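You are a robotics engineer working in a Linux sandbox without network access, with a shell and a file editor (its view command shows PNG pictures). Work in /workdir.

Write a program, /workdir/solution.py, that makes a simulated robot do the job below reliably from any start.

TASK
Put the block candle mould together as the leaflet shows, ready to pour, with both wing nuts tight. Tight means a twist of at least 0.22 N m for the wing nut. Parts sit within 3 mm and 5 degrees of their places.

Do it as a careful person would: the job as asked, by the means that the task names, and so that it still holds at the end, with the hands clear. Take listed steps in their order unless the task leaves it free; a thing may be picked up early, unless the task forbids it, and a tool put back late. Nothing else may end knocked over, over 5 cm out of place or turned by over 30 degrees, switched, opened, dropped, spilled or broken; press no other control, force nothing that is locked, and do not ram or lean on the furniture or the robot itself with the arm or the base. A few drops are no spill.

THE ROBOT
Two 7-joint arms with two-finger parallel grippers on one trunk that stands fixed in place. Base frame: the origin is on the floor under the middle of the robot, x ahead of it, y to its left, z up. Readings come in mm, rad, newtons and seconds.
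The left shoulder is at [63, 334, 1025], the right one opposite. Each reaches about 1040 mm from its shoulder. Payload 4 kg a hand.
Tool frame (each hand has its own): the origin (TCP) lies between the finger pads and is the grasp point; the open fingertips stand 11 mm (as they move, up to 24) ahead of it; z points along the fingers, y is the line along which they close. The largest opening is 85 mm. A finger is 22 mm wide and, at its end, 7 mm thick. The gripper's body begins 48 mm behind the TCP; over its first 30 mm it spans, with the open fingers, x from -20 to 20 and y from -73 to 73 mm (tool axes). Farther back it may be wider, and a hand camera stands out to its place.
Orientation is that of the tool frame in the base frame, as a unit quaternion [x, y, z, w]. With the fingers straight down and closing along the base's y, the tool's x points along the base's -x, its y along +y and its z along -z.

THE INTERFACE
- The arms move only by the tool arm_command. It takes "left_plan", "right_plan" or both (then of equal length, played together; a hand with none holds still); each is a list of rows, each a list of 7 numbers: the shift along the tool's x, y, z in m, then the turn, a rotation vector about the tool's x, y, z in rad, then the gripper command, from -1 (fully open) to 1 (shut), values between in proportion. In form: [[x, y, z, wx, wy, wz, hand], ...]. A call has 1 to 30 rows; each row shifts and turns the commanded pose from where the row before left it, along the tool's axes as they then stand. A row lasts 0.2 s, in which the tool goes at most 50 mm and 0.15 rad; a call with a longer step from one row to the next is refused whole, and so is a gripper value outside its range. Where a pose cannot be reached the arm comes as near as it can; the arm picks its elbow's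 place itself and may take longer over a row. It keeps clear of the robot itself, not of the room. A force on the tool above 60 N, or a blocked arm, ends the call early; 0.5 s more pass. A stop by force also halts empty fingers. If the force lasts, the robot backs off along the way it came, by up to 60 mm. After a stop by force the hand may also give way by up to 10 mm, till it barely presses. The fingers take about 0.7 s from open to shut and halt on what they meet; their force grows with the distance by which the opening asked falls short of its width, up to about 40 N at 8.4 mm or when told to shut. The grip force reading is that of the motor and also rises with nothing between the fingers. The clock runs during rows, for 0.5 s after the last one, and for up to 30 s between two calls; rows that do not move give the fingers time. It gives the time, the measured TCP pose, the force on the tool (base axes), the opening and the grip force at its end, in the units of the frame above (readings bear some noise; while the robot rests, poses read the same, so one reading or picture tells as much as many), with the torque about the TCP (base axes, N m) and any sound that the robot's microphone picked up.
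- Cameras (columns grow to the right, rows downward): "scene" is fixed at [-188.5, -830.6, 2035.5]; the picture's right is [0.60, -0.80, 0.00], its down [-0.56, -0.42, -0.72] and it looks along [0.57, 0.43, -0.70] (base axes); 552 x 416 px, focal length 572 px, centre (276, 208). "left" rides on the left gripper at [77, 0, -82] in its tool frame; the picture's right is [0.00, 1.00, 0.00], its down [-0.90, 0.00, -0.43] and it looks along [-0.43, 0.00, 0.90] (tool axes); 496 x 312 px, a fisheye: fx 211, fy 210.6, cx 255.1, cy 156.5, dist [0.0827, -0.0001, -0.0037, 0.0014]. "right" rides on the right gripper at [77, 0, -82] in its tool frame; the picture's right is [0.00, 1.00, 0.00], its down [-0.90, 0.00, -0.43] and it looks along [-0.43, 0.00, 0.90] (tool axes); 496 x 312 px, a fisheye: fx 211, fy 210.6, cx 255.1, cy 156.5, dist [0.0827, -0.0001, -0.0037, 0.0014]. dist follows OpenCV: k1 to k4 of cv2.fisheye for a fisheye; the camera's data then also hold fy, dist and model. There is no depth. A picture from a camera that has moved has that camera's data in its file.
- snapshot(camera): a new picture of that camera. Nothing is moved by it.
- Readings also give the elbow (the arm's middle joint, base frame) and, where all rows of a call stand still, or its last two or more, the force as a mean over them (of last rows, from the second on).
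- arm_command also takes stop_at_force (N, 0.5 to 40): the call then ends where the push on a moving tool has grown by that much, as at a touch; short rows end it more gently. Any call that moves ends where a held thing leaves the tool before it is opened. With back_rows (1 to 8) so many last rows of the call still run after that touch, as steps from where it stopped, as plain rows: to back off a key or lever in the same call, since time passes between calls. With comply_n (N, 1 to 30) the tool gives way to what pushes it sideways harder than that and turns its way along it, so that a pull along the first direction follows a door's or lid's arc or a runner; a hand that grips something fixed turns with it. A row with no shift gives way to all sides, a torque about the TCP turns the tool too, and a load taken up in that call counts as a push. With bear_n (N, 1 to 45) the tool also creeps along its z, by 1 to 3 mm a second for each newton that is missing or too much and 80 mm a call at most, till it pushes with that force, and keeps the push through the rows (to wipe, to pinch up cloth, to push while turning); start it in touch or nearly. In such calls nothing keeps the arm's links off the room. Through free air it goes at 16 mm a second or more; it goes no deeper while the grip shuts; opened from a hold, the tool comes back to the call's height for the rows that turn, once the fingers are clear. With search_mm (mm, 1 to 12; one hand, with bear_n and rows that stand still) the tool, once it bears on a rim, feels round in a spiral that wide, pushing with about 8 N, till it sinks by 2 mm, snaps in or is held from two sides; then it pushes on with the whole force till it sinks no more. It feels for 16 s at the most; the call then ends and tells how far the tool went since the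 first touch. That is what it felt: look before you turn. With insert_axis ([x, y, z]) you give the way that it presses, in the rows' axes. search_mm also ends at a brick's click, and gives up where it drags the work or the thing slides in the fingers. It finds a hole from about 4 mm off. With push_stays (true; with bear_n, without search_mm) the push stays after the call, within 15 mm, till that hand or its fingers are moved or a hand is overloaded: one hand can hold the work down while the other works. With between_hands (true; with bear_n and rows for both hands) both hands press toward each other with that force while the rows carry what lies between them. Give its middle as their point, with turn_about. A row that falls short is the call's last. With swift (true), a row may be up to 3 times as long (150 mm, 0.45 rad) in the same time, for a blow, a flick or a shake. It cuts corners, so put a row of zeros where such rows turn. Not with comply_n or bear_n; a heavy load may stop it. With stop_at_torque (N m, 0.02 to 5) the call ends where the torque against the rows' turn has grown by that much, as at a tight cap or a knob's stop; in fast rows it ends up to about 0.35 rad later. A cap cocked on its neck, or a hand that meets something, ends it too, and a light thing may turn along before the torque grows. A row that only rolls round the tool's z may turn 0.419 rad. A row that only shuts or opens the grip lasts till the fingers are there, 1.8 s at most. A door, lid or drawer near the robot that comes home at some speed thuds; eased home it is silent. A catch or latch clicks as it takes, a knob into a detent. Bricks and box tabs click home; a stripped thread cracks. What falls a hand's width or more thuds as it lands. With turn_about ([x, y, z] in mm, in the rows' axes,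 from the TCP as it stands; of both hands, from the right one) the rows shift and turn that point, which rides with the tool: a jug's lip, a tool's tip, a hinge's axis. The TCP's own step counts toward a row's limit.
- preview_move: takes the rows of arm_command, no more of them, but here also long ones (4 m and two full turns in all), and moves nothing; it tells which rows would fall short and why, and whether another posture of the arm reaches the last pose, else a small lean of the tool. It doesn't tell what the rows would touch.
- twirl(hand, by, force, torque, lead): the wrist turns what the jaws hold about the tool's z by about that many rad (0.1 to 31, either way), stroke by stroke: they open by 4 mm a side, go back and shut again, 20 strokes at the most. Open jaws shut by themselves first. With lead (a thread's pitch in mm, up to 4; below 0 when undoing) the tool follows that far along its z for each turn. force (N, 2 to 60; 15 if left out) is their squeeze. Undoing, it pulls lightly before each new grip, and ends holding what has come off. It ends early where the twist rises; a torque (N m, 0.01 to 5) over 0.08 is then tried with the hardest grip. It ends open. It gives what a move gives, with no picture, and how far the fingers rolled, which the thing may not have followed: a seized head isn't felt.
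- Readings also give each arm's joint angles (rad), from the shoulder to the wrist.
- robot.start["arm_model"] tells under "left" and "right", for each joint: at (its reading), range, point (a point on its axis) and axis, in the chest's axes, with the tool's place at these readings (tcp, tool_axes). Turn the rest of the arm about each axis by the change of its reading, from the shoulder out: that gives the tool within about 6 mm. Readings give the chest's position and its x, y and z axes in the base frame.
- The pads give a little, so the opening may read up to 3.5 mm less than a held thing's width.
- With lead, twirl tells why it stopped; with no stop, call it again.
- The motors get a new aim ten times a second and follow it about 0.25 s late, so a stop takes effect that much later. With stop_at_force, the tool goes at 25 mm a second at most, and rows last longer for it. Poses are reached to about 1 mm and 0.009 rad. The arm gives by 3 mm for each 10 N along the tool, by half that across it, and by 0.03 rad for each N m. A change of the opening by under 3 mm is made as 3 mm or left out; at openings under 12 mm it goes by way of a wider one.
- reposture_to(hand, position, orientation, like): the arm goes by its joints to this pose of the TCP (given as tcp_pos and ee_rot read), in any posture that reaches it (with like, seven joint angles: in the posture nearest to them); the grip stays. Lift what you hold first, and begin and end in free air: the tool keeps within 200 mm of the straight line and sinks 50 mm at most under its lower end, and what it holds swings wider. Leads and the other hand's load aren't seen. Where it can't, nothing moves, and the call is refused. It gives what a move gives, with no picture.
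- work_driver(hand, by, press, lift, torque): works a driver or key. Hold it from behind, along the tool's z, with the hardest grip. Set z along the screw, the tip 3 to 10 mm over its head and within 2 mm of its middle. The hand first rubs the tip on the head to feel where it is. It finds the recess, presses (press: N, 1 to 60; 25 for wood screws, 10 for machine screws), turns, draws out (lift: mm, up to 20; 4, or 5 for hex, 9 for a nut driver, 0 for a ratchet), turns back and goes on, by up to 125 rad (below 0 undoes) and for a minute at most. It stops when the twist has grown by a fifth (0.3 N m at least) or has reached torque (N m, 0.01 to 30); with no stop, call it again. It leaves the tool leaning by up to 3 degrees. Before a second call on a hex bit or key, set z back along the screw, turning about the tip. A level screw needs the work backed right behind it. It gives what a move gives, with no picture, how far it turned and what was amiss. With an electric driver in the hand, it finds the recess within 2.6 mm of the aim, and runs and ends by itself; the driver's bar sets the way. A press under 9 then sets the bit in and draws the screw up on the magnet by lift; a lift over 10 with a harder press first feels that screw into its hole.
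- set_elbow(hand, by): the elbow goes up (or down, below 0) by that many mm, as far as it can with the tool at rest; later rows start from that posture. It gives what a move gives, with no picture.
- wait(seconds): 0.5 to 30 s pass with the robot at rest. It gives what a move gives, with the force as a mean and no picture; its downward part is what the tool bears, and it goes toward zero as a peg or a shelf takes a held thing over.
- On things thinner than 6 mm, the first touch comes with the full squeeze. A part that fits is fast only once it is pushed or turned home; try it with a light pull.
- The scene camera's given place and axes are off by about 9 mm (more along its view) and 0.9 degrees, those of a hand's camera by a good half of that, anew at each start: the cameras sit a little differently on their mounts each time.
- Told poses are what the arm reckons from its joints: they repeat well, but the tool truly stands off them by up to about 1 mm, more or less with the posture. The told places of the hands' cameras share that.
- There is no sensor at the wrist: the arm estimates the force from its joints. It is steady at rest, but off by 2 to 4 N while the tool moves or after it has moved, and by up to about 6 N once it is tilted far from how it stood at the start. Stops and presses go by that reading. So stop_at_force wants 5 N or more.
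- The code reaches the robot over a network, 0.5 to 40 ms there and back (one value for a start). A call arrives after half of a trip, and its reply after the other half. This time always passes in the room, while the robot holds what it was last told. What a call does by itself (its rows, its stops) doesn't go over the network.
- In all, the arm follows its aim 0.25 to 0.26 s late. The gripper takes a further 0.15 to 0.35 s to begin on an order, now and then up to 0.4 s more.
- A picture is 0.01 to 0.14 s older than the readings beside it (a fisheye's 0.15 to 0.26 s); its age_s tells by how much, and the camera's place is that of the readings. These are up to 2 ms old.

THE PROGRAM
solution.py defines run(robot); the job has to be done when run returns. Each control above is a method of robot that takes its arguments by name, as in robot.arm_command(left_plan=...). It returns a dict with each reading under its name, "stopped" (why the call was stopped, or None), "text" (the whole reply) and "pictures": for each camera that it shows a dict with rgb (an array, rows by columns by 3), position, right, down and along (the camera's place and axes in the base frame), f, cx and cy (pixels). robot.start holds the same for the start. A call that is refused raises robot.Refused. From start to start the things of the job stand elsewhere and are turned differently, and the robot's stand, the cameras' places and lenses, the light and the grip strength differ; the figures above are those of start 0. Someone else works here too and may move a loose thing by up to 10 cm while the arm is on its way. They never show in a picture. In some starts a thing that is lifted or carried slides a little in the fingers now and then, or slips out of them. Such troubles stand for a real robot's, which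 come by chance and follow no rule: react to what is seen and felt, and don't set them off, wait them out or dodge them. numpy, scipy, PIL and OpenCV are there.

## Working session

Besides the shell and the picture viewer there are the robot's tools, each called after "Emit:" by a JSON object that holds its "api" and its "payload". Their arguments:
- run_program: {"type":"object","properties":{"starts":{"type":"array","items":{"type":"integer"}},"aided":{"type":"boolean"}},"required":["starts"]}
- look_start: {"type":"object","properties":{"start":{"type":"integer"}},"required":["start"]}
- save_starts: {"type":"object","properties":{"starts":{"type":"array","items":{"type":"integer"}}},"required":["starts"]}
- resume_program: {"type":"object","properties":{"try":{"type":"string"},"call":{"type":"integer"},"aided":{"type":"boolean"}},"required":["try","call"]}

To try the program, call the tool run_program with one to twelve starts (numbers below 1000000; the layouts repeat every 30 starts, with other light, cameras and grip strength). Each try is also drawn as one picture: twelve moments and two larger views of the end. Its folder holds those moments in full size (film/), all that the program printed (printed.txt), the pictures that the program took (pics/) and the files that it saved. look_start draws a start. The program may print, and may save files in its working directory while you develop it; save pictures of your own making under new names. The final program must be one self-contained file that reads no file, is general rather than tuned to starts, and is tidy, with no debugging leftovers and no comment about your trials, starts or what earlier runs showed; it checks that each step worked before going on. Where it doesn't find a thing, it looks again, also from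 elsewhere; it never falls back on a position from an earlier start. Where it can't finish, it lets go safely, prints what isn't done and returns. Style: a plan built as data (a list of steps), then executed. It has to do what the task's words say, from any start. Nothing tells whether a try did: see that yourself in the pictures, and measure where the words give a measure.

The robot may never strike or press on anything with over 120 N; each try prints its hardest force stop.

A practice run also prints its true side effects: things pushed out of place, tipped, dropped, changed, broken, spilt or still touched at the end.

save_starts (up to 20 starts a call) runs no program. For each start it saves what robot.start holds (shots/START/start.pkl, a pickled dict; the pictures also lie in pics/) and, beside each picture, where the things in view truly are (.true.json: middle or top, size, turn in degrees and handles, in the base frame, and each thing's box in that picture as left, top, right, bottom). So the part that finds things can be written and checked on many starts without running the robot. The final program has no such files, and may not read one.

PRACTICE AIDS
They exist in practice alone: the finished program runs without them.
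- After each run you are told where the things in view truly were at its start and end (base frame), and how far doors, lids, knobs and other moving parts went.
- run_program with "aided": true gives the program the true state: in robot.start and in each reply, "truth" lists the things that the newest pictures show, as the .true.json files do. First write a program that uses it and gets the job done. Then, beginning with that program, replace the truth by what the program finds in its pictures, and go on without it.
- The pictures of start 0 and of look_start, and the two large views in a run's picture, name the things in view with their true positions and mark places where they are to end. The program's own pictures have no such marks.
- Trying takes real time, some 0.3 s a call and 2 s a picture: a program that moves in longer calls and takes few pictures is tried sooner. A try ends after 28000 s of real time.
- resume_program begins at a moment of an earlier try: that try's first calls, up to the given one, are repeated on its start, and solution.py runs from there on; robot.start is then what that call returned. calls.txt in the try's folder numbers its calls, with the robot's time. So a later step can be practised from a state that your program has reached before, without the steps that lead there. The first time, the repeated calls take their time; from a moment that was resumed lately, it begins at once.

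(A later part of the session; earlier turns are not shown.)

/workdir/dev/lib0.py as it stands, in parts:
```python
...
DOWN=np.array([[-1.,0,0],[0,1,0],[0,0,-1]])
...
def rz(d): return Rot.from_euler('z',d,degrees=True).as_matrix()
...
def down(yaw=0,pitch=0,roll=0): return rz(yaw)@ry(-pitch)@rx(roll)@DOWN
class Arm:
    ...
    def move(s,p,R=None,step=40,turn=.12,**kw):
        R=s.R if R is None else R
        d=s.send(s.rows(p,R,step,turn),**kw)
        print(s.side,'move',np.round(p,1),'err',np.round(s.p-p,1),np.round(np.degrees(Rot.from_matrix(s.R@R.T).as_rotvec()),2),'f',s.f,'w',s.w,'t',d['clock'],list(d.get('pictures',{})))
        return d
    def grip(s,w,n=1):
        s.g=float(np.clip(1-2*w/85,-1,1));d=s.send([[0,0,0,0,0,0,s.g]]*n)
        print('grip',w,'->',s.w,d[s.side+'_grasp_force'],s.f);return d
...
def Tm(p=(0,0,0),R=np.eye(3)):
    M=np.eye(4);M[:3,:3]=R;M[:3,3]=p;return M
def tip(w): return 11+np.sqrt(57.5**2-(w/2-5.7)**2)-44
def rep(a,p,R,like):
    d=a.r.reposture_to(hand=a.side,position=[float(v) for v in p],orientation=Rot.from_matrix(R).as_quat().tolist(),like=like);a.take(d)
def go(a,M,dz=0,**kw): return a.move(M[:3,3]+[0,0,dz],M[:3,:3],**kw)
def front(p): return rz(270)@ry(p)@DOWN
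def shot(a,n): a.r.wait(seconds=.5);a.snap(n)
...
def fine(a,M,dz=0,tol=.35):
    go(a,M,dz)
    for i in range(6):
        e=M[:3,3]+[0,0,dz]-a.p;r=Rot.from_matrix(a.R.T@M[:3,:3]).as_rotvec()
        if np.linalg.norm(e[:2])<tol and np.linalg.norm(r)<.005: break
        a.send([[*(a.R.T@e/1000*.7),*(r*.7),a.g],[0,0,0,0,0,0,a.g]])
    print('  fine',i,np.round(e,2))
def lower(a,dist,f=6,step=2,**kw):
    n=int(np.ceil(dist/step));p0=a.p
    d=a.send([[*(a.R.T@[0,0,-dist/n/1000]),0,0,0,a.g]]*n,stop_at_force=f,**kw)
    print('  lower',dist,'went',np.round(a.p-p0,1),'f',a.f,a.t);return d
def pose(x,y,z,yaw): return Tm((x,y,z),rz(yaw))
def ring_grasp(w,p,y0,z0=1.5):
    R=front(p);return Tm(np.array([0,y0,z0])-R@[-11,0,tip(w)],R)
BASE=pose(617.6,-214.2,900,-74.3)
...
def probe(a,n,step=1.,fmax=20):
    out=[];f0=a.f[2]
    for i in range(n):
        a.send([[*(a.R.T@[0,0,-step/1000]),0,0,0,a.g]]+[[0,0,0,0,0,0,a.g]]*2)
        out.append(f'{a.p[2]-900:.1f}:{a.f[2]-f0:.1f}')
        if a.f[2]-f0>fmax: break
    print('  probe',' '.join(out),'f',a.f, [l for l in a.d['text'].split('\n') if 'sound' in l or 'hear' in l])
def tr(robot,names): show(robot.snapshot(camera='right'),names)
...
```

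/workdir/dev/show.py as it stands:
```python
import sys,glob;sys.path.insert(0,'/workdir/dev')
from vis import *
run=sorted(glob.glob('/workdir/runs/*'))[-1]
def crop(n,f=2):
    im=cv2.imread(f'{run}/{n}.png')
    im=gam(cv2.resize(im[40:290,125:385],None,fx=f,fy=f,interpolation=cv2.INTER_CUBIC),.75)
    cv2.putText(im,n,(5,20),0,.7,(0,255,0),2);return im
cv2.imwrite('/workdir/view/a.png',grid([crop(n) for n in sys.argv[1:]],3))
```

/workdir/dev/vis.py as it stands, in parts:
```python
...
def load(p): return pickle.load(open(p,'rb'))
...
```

```bash
cd /workdir; cat dev/fit0.py; cat dev/vis.py; cat dev/kin.py
```

```text
"""offline measuring: parametric edge models fitted to many views"""
import numpy as np, cv2, pickle, glob
from scipy.spatial.transform import Rotation as Rot
from scipy.optimize import least_squares
from vis import *
np.set_printoptions(suppress=True,precision=2,linewidth=200)
def T(p=(0,0,0),rv=(0,0,0)):
    M=np.eye(4);M[:3,:3]=Rot.from_rotvec(rv).as_matrix();M[:3,3]=p;return M
def ap(M,P): return P@M[:3,:3].T+M[:3,3]
a=np.arcsin(.4305);NOM=np.eye(4);NOM[:3,:3]=np.array([[0,1,0],[-np.cos(a),0,-np.sin(a)],[-np.sin(a),0,np.cos(a)]]).T;NOM[:3,3]=[77,0,-82]
class V:
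    def __init__(s,f,usetool=False):
        d=load(f);s.name=f.split('/')[-1][:-4];p=s.pic=d['pic'];s.side=d['side'];s.img=p['rgb'].astype(np.float32)
        C=np.eye(4);C[:3,:3]=Rot.from_matrix(np.array([p['right'],p['down'],p['along']]).T).as_matrix();C[:3,3]=p['position']
        s.tool=C@np.linalg.inv(NOM)
        if usetool: s.tool[:3,3]=d['p']
        s.C=s.tool@NOM;s.p=d['p']
    def proj(s,Pc,k=1):
        x,y,z=Pc.T;p=s.pic;r=np.hypot(x,y)+1e-9;t=np.arctan2(r,z);d=p['dist'];t2=t*t
        td=k*t*(1+t2*(d[0]+t2*(d[1]+t2*(d[2]+t2*d[3]))))
        return np.stack([p['cx']+p['f']*td*x/r,p['cy']+p['fy']*td*y/r],-1)
def seg(p,q,n=8):
    p,q=np.array(p,float),np.array(q,float);t=(.1+.8*(np.arange(n)+.5)/n)[:,None]
    return p+(q-p)*t,np.tile((q-p)/np.linalg.norm(q-p),(n,1))
def rect(x0,x1,y0,y1,z,n=8):
    c=[(x0,y0,z),(x1,y0,z),(x1,y1,z),(x0,y1,z)];return [seg(c[i],c[(i+1)%4],n) for i in range(4)]
def srect(a,b,z,n=8): return rect(-a/2,a/2,-b/2,b/2,z,n)
def circ(x,y,z,r,n=16):
    t=np.arange(n)*2*np.pi/n;return [(np.stack([x+r*np.cos(t),y+r*np.sin(t),z+0*t],1),np.stack([-np.sin(t),np.cos(t),0*t],1))]
def sil(x,y,z0,z1,r,eye,n=8):
    d=eye[:2]-[x,y];L=np.linalg.norm(d);b=np.arctan2(d[1],d[0]);c=np.arccos(min(r/L,.99))
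    return [seg((x+r*np.cos(b+k*c),y+r*np.sin(b+k*c),z0),(x+r*np.cos(b+k*c),y+r*np.sin(b+k*c),z1),n) for k in(-1,1)]
def box(x0,x1,y0,y1,z0,z1): return np.array([[x0,y0,z0],[x1,y1,z1]],float)
def frame(a,b,c,d,z0,z1): return [box(-a/2,a/2,d/2,b/2,z0,z1),box(-a/2,a/2,-b/2,-d/2,z0,z1),box(c/2,a/2,-b/2,b/2,z0,z1),box(-a/2,-c/2,-b/2,b/2,z0,z1)]
def hidden(P,eye,boxes,eps=.15):
    h=np.zeros(len(P),bool);D=eye-P;D=np.where(abs(D)<1e-9,1e-9,D)
    for b in boxes:
        t0=(b[0]+eps-P)/D;t1=(b[1]-eps-P)/D
        lo=np.minimum(t0,t1).max(1);hi=np.maximum(t0,t1).min(1);h|=(hi>np.maximum(lo,0))&(lo<1)
    return h
FING=[box(-13,13,40,56,-30,14),box(-13,13,-56,-40,-30,14),box(-22,22,-75,75,-100,-44),box(-22,22,22,75,-60,-18),box(-22,22,-75,-22,-60,-18)]
def match(v,uv,n,R):
    s=np.arange(-R-1,R+1.01,.25);t=np.stack([-n[:,1],n[:,0]],1)
    pr=0
    for k in(-1,0,1):
        q=((uv+k*t)[:,None]+s[None,:,None]*n[:,None]).astype(np.float32)
        pr=pr+cv2.remap(v.img,q[...,0],q[...,1],cv2.INTER_CUBIC)/3
    g=np.linalg.norm(pr[:,4:]-pr[:,:-4],axis=2);s=s[2:-2]
    pk=(g[:,1:-1]>=g[:,:-2])&(g[:,1:-1]>=g[:,2:])
    sc=np.sqrt(g[:,1:-1])*pk*np.exp(-.5*(s[1:-1]/(R*.7))**2)
    i=sc.argmax(1)+1;r=np.arange(len(i));a,b,c=g[r,i-1],g[r,i],g[r,i+1]
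    return s[i]+.25*.5*(a-c)/np.minimum(a-2*b+c,-1e-6),b*(sc.max(1)>0)
class Prob:
    def __init__(s,views,models,par,sig):
        s.views,s.models,s.par,s.sig=views,models,dict(par),sig;s.prior=dict(par)
    def cam(s,v,q):
        m=[q[f'{v.side}{i}'] for i in range(6)];C=v.C@T(m[:3],np.radians(m[3:]))
        if v.name+'_0' in q: C=T([q[f'{v.name}_{i}'] for i in range(3)])@C
        return C
    def pose(s,name,q): return T([q[name+'.x'],q[name+'.y'],q[name+'.z']],[0,0,np.radians(q[name+'.a'])])
    def pts(s,v,name,q):
        M=np.linalg.inv(s.cam(v,q))@s.pose(name,q);eye=np.linalg.inv(M)[:3,3]
        E,B=s.models[name](q,eye);P=np.vstack([e[0] for e in E]);D=np.vstack([e[1] for e in E]);return M,eye,P,D,B
    def visible(s,v,name,q):
        M,eye,P,D,B=s.pts(v,name,q);Pc=ap(M,P);uv=v.proj(Pc,q['k']);t=v.proj(ap(M,P+.1*D),q['k'])-uv
        ln=np.linalg.norm(t,axis=1);t/=ln[:,None]+1e-12
        ok=~hidden(P,eye,B)&(uv>6).all(1)&(uv<[490,306]).all(1)&(Pc[:,2]>.55*np.linalg.norm(Pc,axis=1))&(np.linalg.norm(Pc,axis=1)<260)&(ln>.03)
        Mt=np.linalg.inv(v.tool)@s.pose(name,q);ok&=~hidden(ap(Mt,P),ap(Mt,eye),FING)
        return uv,np.stack([-t[:,1],t[:,0]],1),ok
    def step(s,R,free):
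        obs=[]
        for v in s.views:
            for name in s.models:
                uv,n,ok=s.visible(v,name,s.par)
                if ok.sum()<8: continue
                d,g=match(v,uv[ok],n[ok],R);k=g>6;idx=np.where(ok)[0][k]
                obs.append((v,name,idx,uv[idx]+d[k,None]*n[idx],n[idx],np.minimum(g[k]/25,1)))
        def res(q,sub):
            return [((v.proj(ap(*(lambda r:(r[0],r[2][idx]))(s.pts(v,name,q))),q['k'])-uv)*n).sum(1) for v,name,idx,uv,n,w in sub]
        for it in range(2):
            r0=res(s.par,obs);off=np.cumsum([0]+[len(r) for r in r0]);r=np.concatenate(r0);J=np.zeros((len(r),len(free)))
            for j,k in enumerate(free):
                q=dict(s.par);q[k]+=1e-4
                for i,o in enumerate(obs):
                    if '_' in k and k.split('_')[0]!=o[0].name: continue
                    if '.' in k and not o[1].startswith(k.split('.')[0]): continue
                    J[off[i]:off[i+1],j]=(res(q,[o])[0]-r0[i])/1e-4
            x=np.zeros(len(free));w0=np.concatenate([o[5] for o in obs]);pw=np.array([1/s.sig[k]**2 for k in free]);pd=np.array([s.par[k]-s.prior[k] for k in free])
            for _ in range(8):
                e=r+J@x;w=w0/(1+(e/(R*.2))**2)/1.**2
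                x=-np.linalg.solve(J.T@(w[:,None]*J)+np.diag(pw),J.T@(w*r)+pw*pd)
            for j,k in enumerate(free): s.par[k]+=x[j]
        print('R',R,'n',len(r),'med',np.median(abs(r+J@x)).round(3))
    def draw(s,v,f=4,crop=None):
        im=gam(cv2.resize(v.pic['rgb'][...,::-1],None,fx=f,fy=f,interpolation=cv2.INTER_CUBIC),.75)
        for name in s.models:
            uv,n,ok=s.visible(v,name,s.par)
            for p in uv[ok]: cv2.circle(im,tuple(np.int32(np.round(((p+.5)*f-.5)*16))),20,(0,255,0),-1,cv2.LINE_AA,4)
        if crop: im=im[crop[1]*f:crop[3]*f,crop[0]*f:crop[2]*f]
        return im
import numpy as np, cv2, pickle
def project(pic,P):
    P=np.asarray(P,float)-pic['position']
    x,y,z=P@pic['right'],P@pic['down'],P@pic['along']
    if 'dist' not in pic: return np.stack([pic['cx']+pic['f']*x/z,pic['cy']+pic['f']*y/z],-1)
    r=np.hypot(x,y)+1e-9;t=np.arctan2(r,z);k=pic['dist'];t2=t*t
    td=t*(1+t2*(k[0]+t2*(k[1]+t2*(k[2]+t2*k[3]))))
    return np.stack([pic['cx']+pic['f']*td*x/r,pic['cy']+pic['fy']*td*y/r],-1)
def warp(pic,o,ex,ey,w,h,s):
    """image of the plane about o; columns along ex, rows along ey, s px per mm"""
    u,v=np.meshgrid((np.arange(int(w*s))-int(w*s)/2)/s,(np.arange(int(h*s))-int(h*s)/2)/s)
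    P=np.array(o)+u[...,None]*np.array(ex)+v[...,None]*np.array(ey)
    uv=project(pic,P).astype(np.float32)
    return cv2.remap(np.ascontiguousarray(pic['rgb'][...,::-1]),uv[...,0],uv[...,1],cv2.INTER_CUBIC)
def load(p): return pickle.load(open(p,'rb'))
def gam(im,g=.7): return (255*(im/255.)**g).astype(np.uint8)
def grid(ims,n):
    ims=list(ims)
    while len(ims)%n: ims.append(np.zeros_like(ims[0]))
    return np.vstack([np.hstack(ims[i:i+n]) for i in range(0,len(ims),n)])
import numpy as np,pickle,json
from scipy.spatial.transform import Rotation as Rot
def truth(s):
    th={}
    for c in ['scene','left','right']:
        for t in json.load(open(f'/workdir/shots/{s}/pics/000_{c}.true.json'))['things']:
            th[(t['name'],tuple(t['centre']))]=t
    return list(th.values())
if __name__=='__main__':
  for s in range(30):
    th=truth(s);d=pickle.load(open(f'shots/{s}/start.pkl','rb'))
    b=[t for t in th if t['name']=='mould base'][0];a=np.radians(b['yaw']);c=np.array(b['centre'][:2]);e=np.array([np.cos(a),np.sin(a)])
    S=np.array([60,-330]);SL=np.array([60,330])
    f=lambda n,S=S:[int(np.linalg.norm(np.array(t['centre'][:2])-S)) for t in th if t['name']==n]
    print(s,b['centre'][:2],b['yaw'],'rods',[int(np.linalg.norm(c+k*57*e-S)) for k in(-1,1)],'baseL',f('mould base',SL),'pin',f('wick pin'),'fun',f('filling funnel'),'half',f('mould half'),'seal',f('mould seal'),'nb',f('narrow clamp band'),np.round(d['right_joint angles'],1)[[0,2,4,6]],np.round(d['left_joint angles'],1)[[0,2,4,6]])
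```

```bash
cd /workdir; python3 - <<'E'
import cv2,numpy as np
r='runs/009_start4/'
ims=[cv2.resize(cv2.imread(r+n+'.png'),None,fx=1.6,fy=1.6,interpolation=cv2.INTER_CUBIC) for n in ['seal_pre','seal_held','seal_over','seal_done']]
cv2.imwrite('view/a.png',np.vstack([np.hstack(ims[:2]),np.hstack(ims[2:])]))
import pickle
for n in ['seal_pre','seal_held']:
    d=pickle.load(open(r+n+'.pkl','rb'))
    for t in d['truth']: print(n,t['name'],t['centre'],t['yaw'])
E
cat runs/009_start4/calls.txt | head -20
```

```text
seal_pre mould base [617.0, -214.0, 967.0] -74.0
seal_pre mould seal [688.0, -94.0, 906.0] -84.0
seal_pre mould half [683.0, 57.0, 945.0] -67.0
seal_pre mould half [569.0, 157.0, 945.0] 102.0
seal_pre wide clamp band [571.0, -14.0, 907.0] -107.0
seal_pre narrow clamp band [558.0, 77.0, 907.0] -73.0
seal_pre mould bridge [577.0, -455.0, 921.0] -91.0
seal_pre wick pin [717.0, -407.0, 968.0] -91.0
seal_pre filling funnel [717.0, -497.0, 963.0] -91.0
seal_pre wing nut [643.0, -411.0, 918.0] -99.0
seal_pre wing nut [641.0, -501.0, 918.0] -83.0
seal_pre leaflet [826.0, 54.0, 1033.0] -90.0
1 4.3 s arm_command
2 12.4 s reposture_to
3 13.3 s arm_command
4 15.6 s arm_command
5 16.9 s arm_command
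6 17.8 s arm_command
7 18.8 s wait
8 18.9 s snapshot
9 20.2 s arm_command
10 21.5 s arm_command
11 22.6 s arm_command
12 23.6 s wait
13 23.6 s snapshot
14 25.1 s arm_command
15 26.8 s arm_command
16 28.1 s arm_command
17 29.1 s arm_command
18 30.0 s arm_command
19 30.9 s arm_command
20 31.9 s waitTraceback (most recent call last):
  File "<stdin>", line 8, in <module>
KeyError: 'yaw'
```

View /workdir/view/a.png

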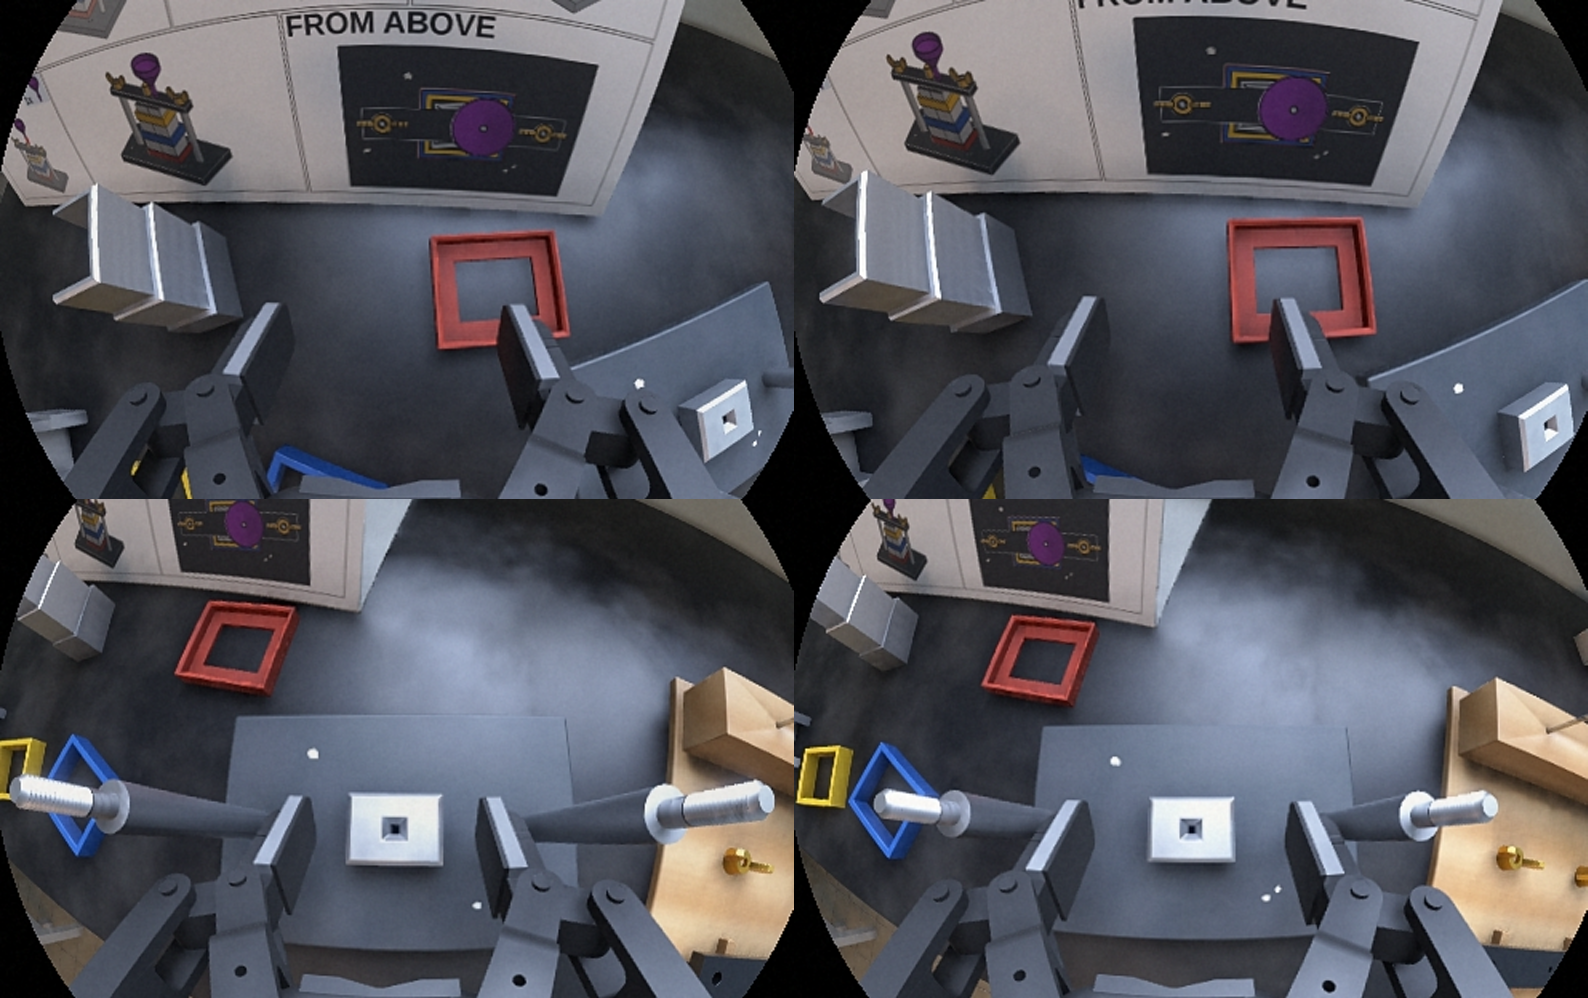

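View /workdir/start0/pics/000_scene.png

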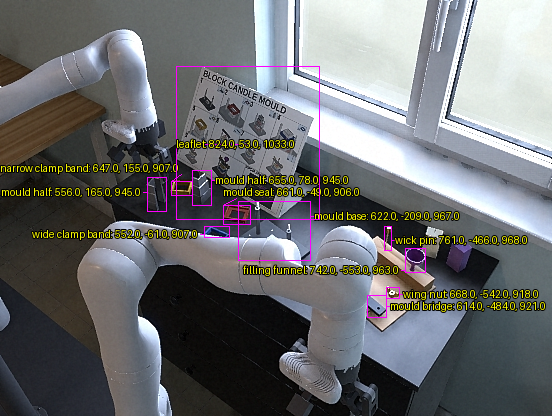

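```bash
cd /workdir
cat dev/e5.py; cat runs/008_start4/printed.txt | tail -60
```

```text
def run(robot):
    L=Arm(robot,'left');A=Arm(robot,'right')
    L.move([400,450,1200],down())
    rep(A,[450,-330,1150],down(180),[0,.5,0,1,0,1.6,0])
    G=ring_grasp(64,40,-8)
    pick(A,pose(665.3,-45.6,900,-87.7)@G,64,76,58,'seal')
    M=BASE@Tm((0,0,16))@G
    A.move([*M[:2,3],1090],M[:3,:3]);fine(A,M,22);shot(A,'seal_over');print(A.d['right_joint angles'])
    lower(A,24);shot(A,'seal_down');A.grip(72);go(A,M,40);shot(A,'seal_done');show(A.d,['seal','base'])
    for k,(x,y,yaw,s) in enumerate([(677.7,71.1,-66.7,1),(571.8,143.6,102.4-180,-1)]):
        R=front(30);G=Tm(np.array([s*21.6,0,90-17])-R@[-11,0,tip(3)],R)
        pick(A,pose(x,y,900,yaw)@G,3,16,0,f'half{k}',1140)
        M=BASE@Tm((0,0,20))@G
        A.move([*M[:2,3],1140],M[:3,:3]);go(A,M,40);fine(A,M,16);shot(A,f'half{k}_over');print(A.d['right_joint angles'])
        lower(A,18);shot(A,f'half{k}_down');A.grip(14);go(A,M,40);shot(A,f'half{k}_done');show(robot.snapshot(camera='right'),['half','seal','base'])
right move [ 450.2 -330.1 1150.1] err [0. 0. 0.] [0. 0. 0.] f [-0.2 -0.4  0.1] w 76.4 t 13.3 []
right move [ 654.1  -46.1 1090. ] err [ 1.2 -0.1  0.1] [ 0.08  0.23 -0.19] f [ 0.2 -0.2  0.9] w 76.4 t 15.6 []
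right move [654.1 -46.1 957.5] err [0.4 0.1 0.2] [ 0.12 -0.02  0.06] f [0.6 0.4 0.6] w 76.4 t 17.1 []
  fine 1 [-0.32  0.05 -1.04]
right move [654.1 -46.1 922.5] err [-0.6  0.2 -0.5] [-0.09 -0.24 -0.02] f [ 0.7 -0.3  1.7] w 76.4 t 20.3 []
grip 58 -> 57.7 1.3 [0.4 0.  2.6]
right move [654.1 -46.1 952.5] err [ 0.2 -0.5 -0.1] [ 0.16  0.02 -0.05] f [ 0.1 -1.   0.4] w 56.8 t 23.1 []
right move [ 654.3  -46.6 1090. ] err [-0.5  0.7 -0.4] [-0.26  0.21  0.03] f [ 1.7 -0.8 -0.3] w 56.8 t 25.5 []
right move [ 606.8 -217.2 1090. ] err [0.4 0.2 0.2] [ 0.35 -0.33 -0.06] f [ 0.5 -0.2  0. ] w 56.8 t 27.2 []
right move [ 606.8 -217.2  960.5] err [-0.3  0.1  0. ] [-0.28  0.2   0.1 ] f [ 2.3 -0.2  0.1] w 56.8 t 28.8 []
  fine 5 [-0.01 -0.54  0.06]
[-0.061, 0.358, -0.286, 2.019, 0.393, 0.087, -0.276]
STOP stopped in row 9 (right hand): the force on the tool changed by as much as was asked; the commanded pose now lies on the row's line, as far along as the tool got
  lower 24 went [ -0.6  -0.9 -13.5] f [0.4 0.2 0.7] [0.21 0.19 0.16]
grip 72 -> 72.0 0.1 [ 1.3 -0.4 -0.3]
right move [ 606.8 -217.2  978.5] err [0.4 0.3 0.5] [-0.24 -0.05 -0.25] f [ 2.5 -0.8  0.8] w 72.0 t 40.7 []
   TRUE mould base [617.0, -214.0, 967.0] -74.0 0 [900.0, 1033.0]
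   TRUE mould seal [617.0, -215.0, 936.0] -74.0 1 [929.0, 943.0]
right move [ 607.2 -216.9 1140. ] err [-1.  -0.2  0.1] [-0.12 -0.27  0.43] f [ 1.   0.7 -0.6] w 15.7 t 43.4 []
right move [ 683.8   50.2 1140. ] err [ 2.3 -1.7  0.6] [ 0.22  0.36 -0.29] f [ 1.3 -0.8  0.6] w 15.7 t 46.1 []
right move [ 683.8   50.2 1034.6] err [-0.7  2.4  0.4] [-0.02 -0.21  0.11] f [ 0.4 -0.6 -0.4] w 15.7 t 47.9 []
  fine 1 [0.21 0.21 0.08]
right move [683.8  50.2 999.6] err [0.5 0.6 7.4] [ 0.58 -0.08  0.04] f [-0.6 -0.8  7.8] w 15.7 t 51.2 []
grip 0 -> 2.8 32.9 [-0.8  0.2  8.3]
right move [ 683.8   50.2 1029.6] err [-0.3 -0.7 -7.7] [-0.27  0.48  0.07] f [ 0.   0.4 -1.9] w 2.8 t 53.6 []
right move [ 683.5   49.5 1140. ] err [-0.1  0.4 -0.5] [-0.05  0.25 -0.01] f [ 1.4  0.1 -2.1] w 2.8 t 55.8 []
right move [ 620.9 -235.7 1140. ] err [-1.3  0.5  1.3] [ 0.01 -0.17 -0.12] f [ 0.4 -0.3 -0.1] w 2.8 t 57.9 []
right move [ 620.9 -235.7 1059.6] err [ 0.6 -0.5 -0.4] [-0.17 -0.09  0.07] f [ 1.  -0.3  0.4] w 2.8 t 59.0 []
right move [ 620.9 -235.7 1035.6] err [ 0.7 -0.1  4.6] [-0.01 -0.43  0.11] f [ 1.8 -1.6  5.9] w 2.8 t 59.8 []
  fine 5 [-1.1  -0.01 -1.52]
[-0.298, 0.36, -0.578, 1.656, 0.255, 0.658, -0.084]
STOP stopped in row 5 (right hand): the force on the tool changed by as much as was asked; the commanded pose now lies on the row's line, as far along as the tool got
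  lower 18 went [-0.4  0.2 -9.5] f [ 3.5  0.3 -0.4] [ 0.05 -0.21  0.01]
grip 14 -> 14.0 0.0 [ 1.4 -0.1  0. ]
right move [ 620.9 -235.7 1059.6] err [-1.9  0.3 -0.8] [-0.64  0.91 -0.01] f [ 0.2 -0.9 -0.1] w 14.0 t 71.2 []
   TRUE mould base [617.0, -214.0, 967.0] -74.0 0 [900.0, 1033.0]
   TRUE mould seal [617.0, -213.0, 922.0] -75.0 1 [916.0, 929.0]
   TRUE mould half [621.0, -228.0, 965.0] -75.0 1 [920.0, 1010.0]
   TRUE mould half [569.0, 157.0, 945.0] 102.0 0 [900.0, 990.0]
right move [ 619.  -235.4 1140. ] err [ 0.  -0.2  0.3] [0. 0. 0.] f [ 0.2 -0.5 -0.2] w 16.8 t 73.4 []
right move [ 564.6  164.1 1140. ] err [ 0.6 -1.3  0. ] [ 0.15  0.04 -0.11] f [-1.7 -0.7 -0.3] w 16.8 t 77.0 []
right move [ 564.6  164.1 1034.6] err [-0.3 -0.   0.4] [ 0.15  0.04 -0.11] f [ 0.2 -1.  -0.4] w 16.8 t 78.3 []
  fine 0 [ 0.28  0.03 -0.42]
right move [564.6 164.1 999.6] err [ 0.6 -0.5  7.4] [-0.04 -0.82  0.05] f [ 0.  -2.6  9.9] w 17.1 t 80.7 []
grip 0 -> 2.8 33.0 [ 0.  -0.9  9. ]
right move [ 564.6  164.1 1029.6] err [ 0.6 -1.4 -7.7] [-0.36  0.6   0.23] f [ 1.4 -0.2 -1.7] w 2.8 t 83.6 []
right move [ 565.2  162.7 1140. ] err [0.7 0.8 0.1] [-0.08 -0.01 -0.14] f [ 0.1 -1.2 -1. ] w 2.8 t 85.9 []
right move [ 609.2 -194.1 1140. ] err [-1.1 -1.4 -0.7] [ 0.04  0.31 -0.45] f [ 0.9  0.7 -1.3] w 2.8 t 88.5 []
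right move [ 609.2 -194.1 1059.6] err [-0.3  1.2  0.3] [0.   0.05 0.25] f [ 0.2 -0.1 -0.7] w 2.8 t 89.6 []
right move [ 609.2 -194.1 1035.6] err [0.5 0.  0.2] [ 0.02 -0.09  0.26] f [2.9 0.4 0. ] w 2.8 t 90.3 []
  fine 4 [-0.09 -0.32 -0.42]
[-0.166, 0.346, -0.539, 1.667, 0.312, 0.665, -0.225]
STOP stopped in row 8 (right hand): the force on the tool changed by as much as was asked; the commanded pose now lies on the row's line, as far along as the tool got
  lower 18 went [-0.6  0.1 -8.5] f [3.2 0.4 0.6] [0.07 0.08 0.06]
grip 14 -> 14.0 0.0 [ 2.  -0.4 -0.4]
right move [ 609.2 -194.1 1059.6] err [-0.2  0.1  0.4] [-0.21 -0.2  -0.18] f [ 0.7 -0.4 -0.7] w 14.0 t 100.1 []
   TRUE mould base [617.0, -214.0, 967.0] -74.0 0 [900.0, 1033.0]
   TRUE mould seal [617.0, -213.0, 922.0] -74.0 0 [916.0, 928.0]
   TRUE mould half [621.0, -228.0, 965.0] -74.0 0 [920.0, 1010.0]
   TRUE mould half [613.0, -200.0, 965.0] 106.0 0 [920.0, 1010.0]
```

```bash
cd /workdir; cat >> dev/lib0.py <<'E'
def near(robot,name,xy):
    c=[t for t in robot.snapshot(camera='right')['truth'] if name in t['name'] and 'yaw' in t]
    return min(c,key=lambda t:np.hypot(t['centre'][0]-xy[0],t['centre'][1]-xy[1]))
def tpick(A,name,P,G,w,op,sq,tag,up=1090,off=0):
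    A.g=1-2*op/85
    M=P@G;A.move([*A.p[:2],max(A.p[2],up)]);A.move([*M[:2,3],up],M[:3,:3]);fine(A,M,35)
    c=(P@[off,0,0,1])[:2];t=near(A.r,name,c)
    if np.hypot(*(np.array(t['centre'][:2])-c))>3:
        yaw=t['yaw']-(180 if t['yaw']>0 else 0);print('MOVED',t)
        P=pose(*t['centre'][:2],P[2,3],yaw)@Tm((-off,0,0));M=P@G;A.move([*A.p[:2],up]);A.move([*M[:2,3],up],M[:3,:3]);fine(A,M,35)
    shot(A,tag+'_pre');go(A,M,0,step=10);A.grip(sq);go(A,M,30,step=10);shot(A,tag+'_held');A.move([*A.p[:2],up])
E
cat > dev/e7.py <<'E'
def run(robot):
    L=Arm(robot,'left');A=Arm(robot,'right')
    L.move([400,450,1200],down())
    rep(A,[450,-330,1150],down(180),[0,.5,0,1,0,1.6,0])
    G=ring_grasp(64,40,-4)
    tpick(A,'seal',pose(665.3,-45.6,900,-87.7),G,64,76,61,'seal')
    M=BASE@Tm((0,0,16))@G
    A.move([*M[:2,3],1090],M[:3,:3]);fine(A,M,19);shot(A,'seal_over')
    probe(A,10,1,5);shot(A,'seal_down');tr(robot,['seal']);A.grip(72);go(A,M,35);shot(A,'seal_done');tr(robot,['seal'])
    A.grip(55);P=BASE@Tm((0,0,28))@ring_grasp(55,40,0,0);fine(A,P,17);print('seated at',P[2,3]-900);probe(A,24,1,20);go(A,P,30);tr(robot,['seal'])
    for k,(x,y,yaw,s) in enumerate([(677.7,71.1,-66.7,1),(571.8,143.6,102.4-180,-1)]):
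        R=front(30);G=Tm(np.array([s*21.6,-6,90-17])-R@[-11,0,tip(3)],R)
        tpick(A,'half',pose(x,y,900,yaw),G,3,16,0,f'half{k}',1140,s*14.25)
        M=BASE@Tm((0,0,20))@G
        A.move([*M[:2,3],1140],M[:3,:3]);go(A,M,40);fine(A,M,15);shot(A,f'half{k}_over');print(A.d['right_joint angles'])
        print('seated at',M[2,3]-900);probe(A,12,1.5,10);shot(A,f'half{k}_down');A.grip(14);go(A,M,40);shot(A,f'half{k}_done');tr(robot,['half','seal','base'])
    for n,(x,y,yaw),w,z in [('wide',(571.3,-14.3,-107.4),61.6,48),('narrow',(557.8,77.6,-72.6),55.6,82)]:
        G=ring_grasp(w,40,-6)
        tpick(A,n,pose(x,y,900,yaw),G,w,w+12,w-10,n,1100)
        M=BASE@Tm((0,0,z))@G
        A.move([*M[:2,3],1100],M[:3,:3]);fine(A,M,114-z);shot(A,n+'_over');print(A.d['right_joint angles'])
        lower(A,114-z-36 if z<60 else 3);print('seated at',M[2,3]-900);probe(A,22,2,20);shot(A,n+'_down');A.grip(w+8);go(A,M,125-z);shot(A,n+'_done');tr(robot,['band','half','base'])
    R=rz(180)@DOWN;G=Tm(np.array([0,0,1.5-0+tip(24)]),R)
    tpick(A,'bridge',pose(577.5,-455,916,-90.8),G,24,40,10,'bridge',1100)
    M=BASE@Tm((0,0,110))@G
    A.move([*M[:2,3],1100],M[:3,:3]);fine(A,M,26);shot(A,'bridge_over');print('seated at',M[2,3]-900);probe(A,22,1.5,15);shot(A,'bridge_down');A.grip(34);go(A,M,50);shot(A,'bridge_done');tr(robot,['bridge','base'])
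E
cat dev/lib0.py dev/e7.py > solution.py
```

```text
(no output)
```

Emit:
{"api": "run_program", "payload": {"starts": [4], "aided": true}}

```text
start 4: the program ran to its end; ended at 350 s after 334 calls; force stops 0; side effects: none; picture: runs/010_start4/film.png
truly, at the start (base frame, mm): mould base middle [617.0, -214.0, 967.0], turned -74.0 degrees; mould seal middle [665.0, -46.0, 906.0], turned -88.0 degrees; mould half middle [683.0, 57.0, 945.0], turned -67.0 degrees; mould half middle [569.0, 157.0, 945.0], turned 102.0 degrees; wide clamp band middle [571.0, -14.0, 907.0], turned -107.0 degrees; narrow clamp band middle [558.0, 77.0, 907.0], turned -73.0 degrees; mould bridge middle [577.0, -455.0, 921.0], turned -91.0 degrees; wick pin middle [717.0, -407.0, 968.0], turned -91.0 degrees; filling funnel middle [717.0, -497.0, 963.0], turned -91.0 degrees; wing nut middle [643.0, -411.0, 918.0], turned -99.0 degrees; wing nut middle [641.0, -501.0, 918.0], turned -83.0 degrees; leaflet middle [826.0, 54.0, 1033.0], turned -90.0 degrees
truly, at the end (base frame, mm): mould base middle [617.0, -214.0, 967.0], turned -74.0 degrees; mould seal middle [664.0, -46.0, 906.0], turned -88.0 degrees; mould half middle [620.0, -227.0, 961.0], turned -74.0 degrees; mould half middle [569.0, 157.0, 945.0], turned 108.0 degrees; wide clamp band middle [616.0, -214.0, 951.0], turned -74.0 degrees; narrow clamp band middle [616.0, -214.0, 985.0], turned -74.0 degrees; mould bridge middle [617.0, -214.0, 1015.0], turned -74.0 degrees; wick pin middle [717.0, -407.0, 968.0], turned -91.0 degrees; filling funnel middle [717.0, -497.0, 963.0], turned -91.0 degrees; wing nut middle [643.0, -411.0, 918.0], turned -99.0 degrees; wing nut middle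 [641.0, -501.0, 918.0], turned -83.0 degrees; fittings rack middle [647.0, -456.0, 922.0], turned -91.0 degrees; top black chest drawer middle [649.0, -190.0, 765.0], slid to 0.0 (shut 0.0, open 353.0); leaflet middle [826.0, 54.0, 1033.0], turned -90.0 degrees; block candle middle [860.0, -550.0, 944.0], turned -76.0 degrees
truly, parts that move: top black chest drawer slides from 0 (shut) to 353 (open) mm: 0 at the start, 0 to 0 on the way, 0 at the end; second black chest drawer slides from 0 (shut) to 353 (open) mm: 0 at the start, 0 to 0 on the way, 0 at the end
] w 56.0 t 260.7 []
  fine 5 [ 0.51  0.36 -0.34]
[-0.202, 0.25, -0.447, 1.881, 0.176, 0.335, -0.063]
  lower 3 went [-0.2 -0.2 -3.7] f [ 1.  -0.6 -0.3] [-0.05  0.08  0.18]
seated at 105.95538760155546
  probe 133.0:0.0 130.8:0.0 128.8:0.1 126.3:0.5 124.5:0.7 122.4:0.5 120.8:-0.7 118.8:-0.2 116.8:-0.1 114.8:0.2 112.7:-0.4 110.5:-0.2 108.8:0.1 106.6:0.5 105.2:0.4 103.3:0.3 102.3:2.3 102.3:5.5 102.3:8.1 102.3:11.4 102.0:13.9 101.9:16.4 f [ 0.1 -1.3 16.1] []
grip 63.6 -> 63.6 0.1 [ 2.5 -0.6 -0.5]
right move [ 607.5 -217.  1049. ] err [  0.9  -0.4 -10.4] [-0.02  0.46 -0.02] f [-0.1  0.3 -0.4] w 63.6 t 296.6 []
   TRUE mould base [617.0, -214.0, 967.0] -74.0 0 [900.0, 1033.0]
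   TRUE mould half [620.0, -227.0, 961.0] -74.0 0 [916.0, 1006.0]
   TRUE mould half [569.0, 157.0, 945.0] 108.0 0 [900.0, 990.0]
   TRUE wide clamp band [616.0, -214.0, 951.0] -74.0 0 [944.0, 958.0]
   TRUE narrow clamp band [616.0, -214.0, 985.0] -74.0 0 [978.0, 992.0]
right move [ 608.4 -217.4 1100. ] err [ 0.3 -1.  -0.1] [-0.07  0.03 -0.16] f [0.3 0.6 0. ] w 40.3 t 298.6 []
right move [ 577.5 -455.  1100. ] err [0.2 0.5 0.3] [-0.08 -0.08  0.15] f [ 0.8 -1.4 -0.9] w 40.3 t 302.5 []
right move [ 577.5 -455.   976.7] err [-1.   0.  -0.9] [-0.16  0.16 -0.33] f [ 0.3 -0.2  0.4] w 40.9 t 303.8 []
  fine 5 [ 0.5  -0.1  -0.05]
right move [ 577.5 -455.   941.7] err [-0.1 -0.7 -0.4] [ 0.08  0.08 -0.33] f [ 1.1 -0.5 -0.9] w 40.3 t 311.6 []
grip 10 -> 24.1 38.2 [ 0.2 -0.5 -0.7]
right move [ 577.5 -455.   971.7] err [0.  0.  0.3] [ 0.08  0.08 -0.33] f [ 0.5 -1.1 -1.3] w 24.1 t 314.2 []
right move [ 577.5 -455.  1100. ] err [ 0.4  0.3 -0.2] [ 0.   -0.    0.16] f [ 0.1 -0.5 -2.1] w 24.1 t 316.6 []
right move [ 617.6 -214.2 1100. ] err [-0.5  0.  -1.2] [-0.27  0.21 -0.01] f [-0.9 -2.  -1.4] w 24.1 t 318.5 []
right move [ 617.6 -214.2 1061.7] err [-0.5 -0.4  0.5] [ 0.18 -0.14  0.15] f [-0.4 -0.8 -1.8] w 24.1 t 319.4 []
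  fine 1 [-0.2  -0.2   0.35]
seated at 135.65382751837365
  probe 160.0:0.1 158.8:0.3 157.0:0.3 155.7:0.3 154.0:0.4 152.8:-0.1 151.2:0.1 149.8:0.5 147.9:0.5 146.5:0.5 145.5:0.9 143.8:0.5 142.5:0.6 141.1:0.5 139.5:0.6 137.2:0.6 136.0:0.9 135.6:3.6 135.6:5.1 135.6:7.9 135.6:9.1 135.6:11.7 f [-2.2 -1.3  9.7] []
grip 34 -> 33.6 0.1 [-0.9 -0.8 -0.2]
right move [ 617.6 -214.2 1085.7] err [ 0.1  0.2 -7.2] [-0.09  0.07  0.15] f [ 0.6 -1.  -1.7] w 33.6 t 349.1 []
   TRUE mould base [617.0, -214.0, 967.0] -74.0 0 [900.0, 1033.0]
   TRUE mould bridge [617.0, -214.0, 1015.0] -74.0 0 [1010.0, 1020.0]
```

```bash
cd /workdir; grep -v "^right move" runs/010_start4/printed.txt | head -70; grep -n "1140" runs/010_start4/printed.txt; python3 dev/show.py seal_pre seal_held half0_pre half0_held half1_pre half1_held wide_held wide_over wide_down
```

```text
left move [ 400  450 1200] err [-0.4 -0.9  0.2] [0. 0. 0.] f [-0.1 -0.8 -1. ] w 85.1 t 4.3 []
  fine 5 [-0.02 -0.19  0.16]
grip 61 -> 61.9 1.0 [0.7 0.7 0.8]
  fine 5 [-0.56 -0.56 -0.44]
  probe 56.6:0.5 55.5:0.0 54.5:0.2 53.5:0.3 52.6:0.4 51.4:0.1 50.3:0.0 49.2:-0.2 48.0:-0.7 47.2:-0.4 f [ 0.3 -0.1 -0.2] []
   TRUE mould seal [664.0, -46.0, 906.0] -88.0 0 [900.0, 912.0]
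grip 72 -> 72.5 0.1 [ 0.4 -0.2 -0.2]
   TRUE mould seal [664.0, -46.0, 906.0] -88.0 0 [900.0, 912.0]
grip 55 -> 55.2 0.0 [0.3 0.6 0.3]
  fine 5 [-0.39 -1.03  0.05]
seated at 50.55030482322695
  probe 67.2:0.0 66.2:0.0 65.3:0.1 64.3:0.3 63.2:0.4 62.1:0.6 61.0:0.5 60.1:0.8 59.0:0.5 57.8:0.8 56.5:0.5 55.7:0.7 54.6:0.4 53.6:0.4 52.4:0.6 51.4:0.0 50.7:-0.1 49.3:0.3 48.5:0.0 47.6:-0.1 46.6:-0.4 45.5:-0.4 44.4:-0.7 43.5:-0.5 f [ 0.7 -1.  -0.3] []
   TRUE mould seal [664.0, -46.0, 906.0] -88.0 0 [900.0, 912.0]
  fine 2 [0.   0.24 0.28]
grip 0 -> 2.8 32.8 [-1.1 -1.5  0.8]
  fine 5 [-0.18  0.67 -0.12]
[-0.328, 0.356, -0.611, 1.672, 0.265, 0.663, -0.094]
seated at 119.5846039641857
  probe 132.7:-0.1 131.5:0.0 130.1:0.4 129.0:1.9 127.1:0.5 125.2:0.1 124.1:0.6 123.0:1.3 120.2:0.2 119.5:1.2 118.1:1.6 116.4:1.7 f [ 3.3  0.3 -0.2] []
grip 14 -> 14.0 0.5 [ 0.5 -0.3 -0.1]
   TRUE mould base [617.0, -214.0, 967.0] -74.0 0 [900.0, 1033.0]
   TRUE mould seal [664.0, -46.0, 906.0] -88.0 0 [900.0, 912.0]
   TRUE mould half [621.0, -228.0, 961.0] -74.0 0 [916.0, 1006.0]
   TRUE mould half [569.0, 157.0, 945.0] 102.0 0 [900.0, 990.0]
  fine 5 [-0.78 -0.06  0.38]
grip 0 -> 2.8 33.9 [2.5 0.3 1.3]
STOP stopped in row 4 (right hand): the held thing left the tool; the commanded pose is now the measured one
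  fine 5 [0.43 0.55 0.58]
[-0.209, 0.339, -0.585, 1.688, 0.325, 0.66, -0.229]
seated at 119.5846039641857
  probe 132.9:-0.3 131.9:0.1 129.6:0.5 128.7:0.6 127.3:0.7 125.3:1.0 124.3:1.1 122.1:1.0 121.2:1.2 119.1:0.6 118.1:0.9 116.0:0.9 f [ 0.3 -1.   0.1] []
grip 14 -> 14.0 0.0 [ 0.5 -0.9  0. ]
   TRUE mould base [617.0, -214.0, 967.0] -74.0 0 [900.0, 1033.0]
   TRUE mould seal [664.0, -46.0, 906.0] -88.0 0 [900.0, 912.0]
   TRUE mould half [621.0, -228.0, 961.0] -74.0 0 [916.0, 1006.0]
   TRUE mould half [569.0, 157.0, 945.0] 108.0 0 [900.0, 990.0]
  fine 3 [-0.27 -0.02 -0.68]
grip 51.6 -> 61.6 32.7 [ 1.3 -0.6  2.2]
  fine 2 [-0.16 -0.3   0.32]
[-0.215, 0.255, -0.464, 1.88, 0.188, 0.339, -0.072]
  lower 30 went [ -0.8  -1.1 -29.5] f [ 1.2 -0.6  0.2] [-0.13  0.15  0.06]
seated at 70.92050567587432
  probe 104.9:-0.3 103.1:-0.1 100.5:0.1 99.5:0.2 96.8:0.1 94.9:0.3 93.0:-0.1 90.8:0.0 88.8:0.2 87.6:-0.1 85.2:-0.1 83.3:0.3 81.1:0.6 79.2:0.4 77.3:0.7 75.3:0.4 73.0:-0.2 71.2:-0.8 68.9:0.3 68.0:0.3 67.3:2.8 67.3:5.1 f [3.3 1.3 5.3] []
grip 69.6 -> 69.7 0.1 [1.7 0.5 0.1]
   TRUE mould base [617.0, -214.0, 967.0] -74.0 0 [900.0, 1033.0]
   TRUE mould half [621.0, -228.0, 961.0] -74.0 0 [916.0, 1006.0]
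   TRUE mould half [569.0, 157.0, 945.0] 108.0 0 [900.0, 990.0]
   TRUE wide clamp band [616.0, -214.0, 951.0] -74.0 0 [944.0, 958.0]
   TRUE narrow clamp band [558.0, 77.0, 907.0] -73.0 0 [900.0, 914.0]
  fine 5 [ 0.2   0.27 -0.14]
grip 45.6 -> 56.0 33.5 [ 2.2  0.  -0.2]
  fine 5 [ 0.51  0.36 -0.34]
[-0.202, 0.25, -0.447, 1.881, 0.176, 0.335, -0.063]
  lower 3 went [-0.2 -0.2 -3.7] f [ 1.  -0.6 -0.3] [-0.05  0.08  0.18]
seated at 105.95538760155546
  probe 133.0:0.0 130.8:0.0 128.8:0.1 126.3:0.5 124.5:0.7 122.4:0.5 120.8:-0.7 118.8:-0.2 116.8:-0.1 114.8:0.2 112.7:-0.4 110.5:-0.2 108.8:0.1 106.6:0.5 105.2:0.4 103.3:0.3 102.3:2.3 102.3:5.5 102.3:8.1 102.3:11.4 102.0:13.9 101.9:16.4 f [ 0.1 -1.3 16.1] []
grip 63.6 -> 63.6 0.1 [ 2.5 -0.6 -0.5]
   TRUE mould base [617.0, -214.0, 967.0] -74.0 0 [900.0, 1033.0]
   TRUE mould half [620.0, -227.0, 961.0] -74.0 0 [916.0, 1006.0]
   TRUE mould half [569.0, 157.0, 945.0] 108.0 0 [900.0, 990.0]
   TRUE wide clamp band [616.0, -214.0, 951.0] -74.0 0 [944.0, 958.0]
   TRUE narrow clamp band [616.0, -214.0, 985.0] -74.0 0 [978.0, 992.0]
  fine 5 [ 0.5  -0.1  -0.05]
grip 10 -> 24.1 38.2 [ 0.2 -0.5 -0.7]
  fine 1 [-0.2  -0.2   0.35]
seated at 135.65382751837365
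  probe 160.0:0.1 158.8:0.3 157.0:0.3 155.7:0.3 154.0:0.4 152.8:-0.1 151.2:0.1 149.8:0.5 147.9:0.5 146.5:0.5 145.5:0.9 143.8:0.5 142.5:0.6 141.1:0.5 139.5:0.6 137.2:0.6 136.0:0.9 135.6:3.6 135.6:5.1 135.6:7.9 135.6:9.1 135.6:11.7 f [-2.2 -1.3  9.7] []
grip 34 -> 33.6 0.1 [-0.9 -0.8 -0.2]
   TRUE mould base [617.0, -214.0, 967.0] -74.0 0 [900.0, 1033.0]
   TRUE mould bridge [617.0, -214.0, 1015.0] -74.0 0 [1010.0, 1020.0]
25:right move [ 613.3 -216.2 1140. ] err [ 0.8  0.6 -0.1] [-0.32  0.43  0.04] f [ 1.  -0.1 -0.1] w 16.5 t 89.8 []
26:right move [ 678.3   47.8 1140. ] err [-0.1 -1.4  1.8] [ 0.5  -0.07 -0.12] f [ 0.9  0.2 -0.3] w 16.5 t 92.5 []
32:right move [ 678.7   47.4 1140. ] err [ 0.  -0.4 -1.1] [-0.03  0.14 -0.02] f [-0.3 -0.5 -1.6] w 2.8 t 104.0 []
33:right move [ 615.1 -237.3 1140. ] err [-0.2  0.   0.5] [-0.12 -0.22 -0.02] f [ 1.3 -0.5 -1.3] w 2.8 t 106.9 []
46:right move [ 614.7 -237.6 1140. ] err [ 0.1 -0.3 -0.6] [ 0.01  0.11 -0.11] f [ 0.7 -0.2  0.7] w 16.8 t 136.0 []
47:right move [ 558.7  162.8 1140. ] err [-0.9  0.3  0.9] [-0.19  0.01  0.27] f [0.5 0.4 0.3] w 16.8 t 138.7 []
54:right move [ 557.9  163.5 1140. ] err [ 0.1  0.  -0.2] [0. 0. 0.] f [0.4 0.  0.5] w 0.0 t 153.1 []
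55:right move [ 603.4 -195.7 1140. ] err [-0.4 -0.5  0.1] [ 0.01 -0.17 -0.12] f [1.  0.2 0. ] w 0.0 t 155.7 []
```

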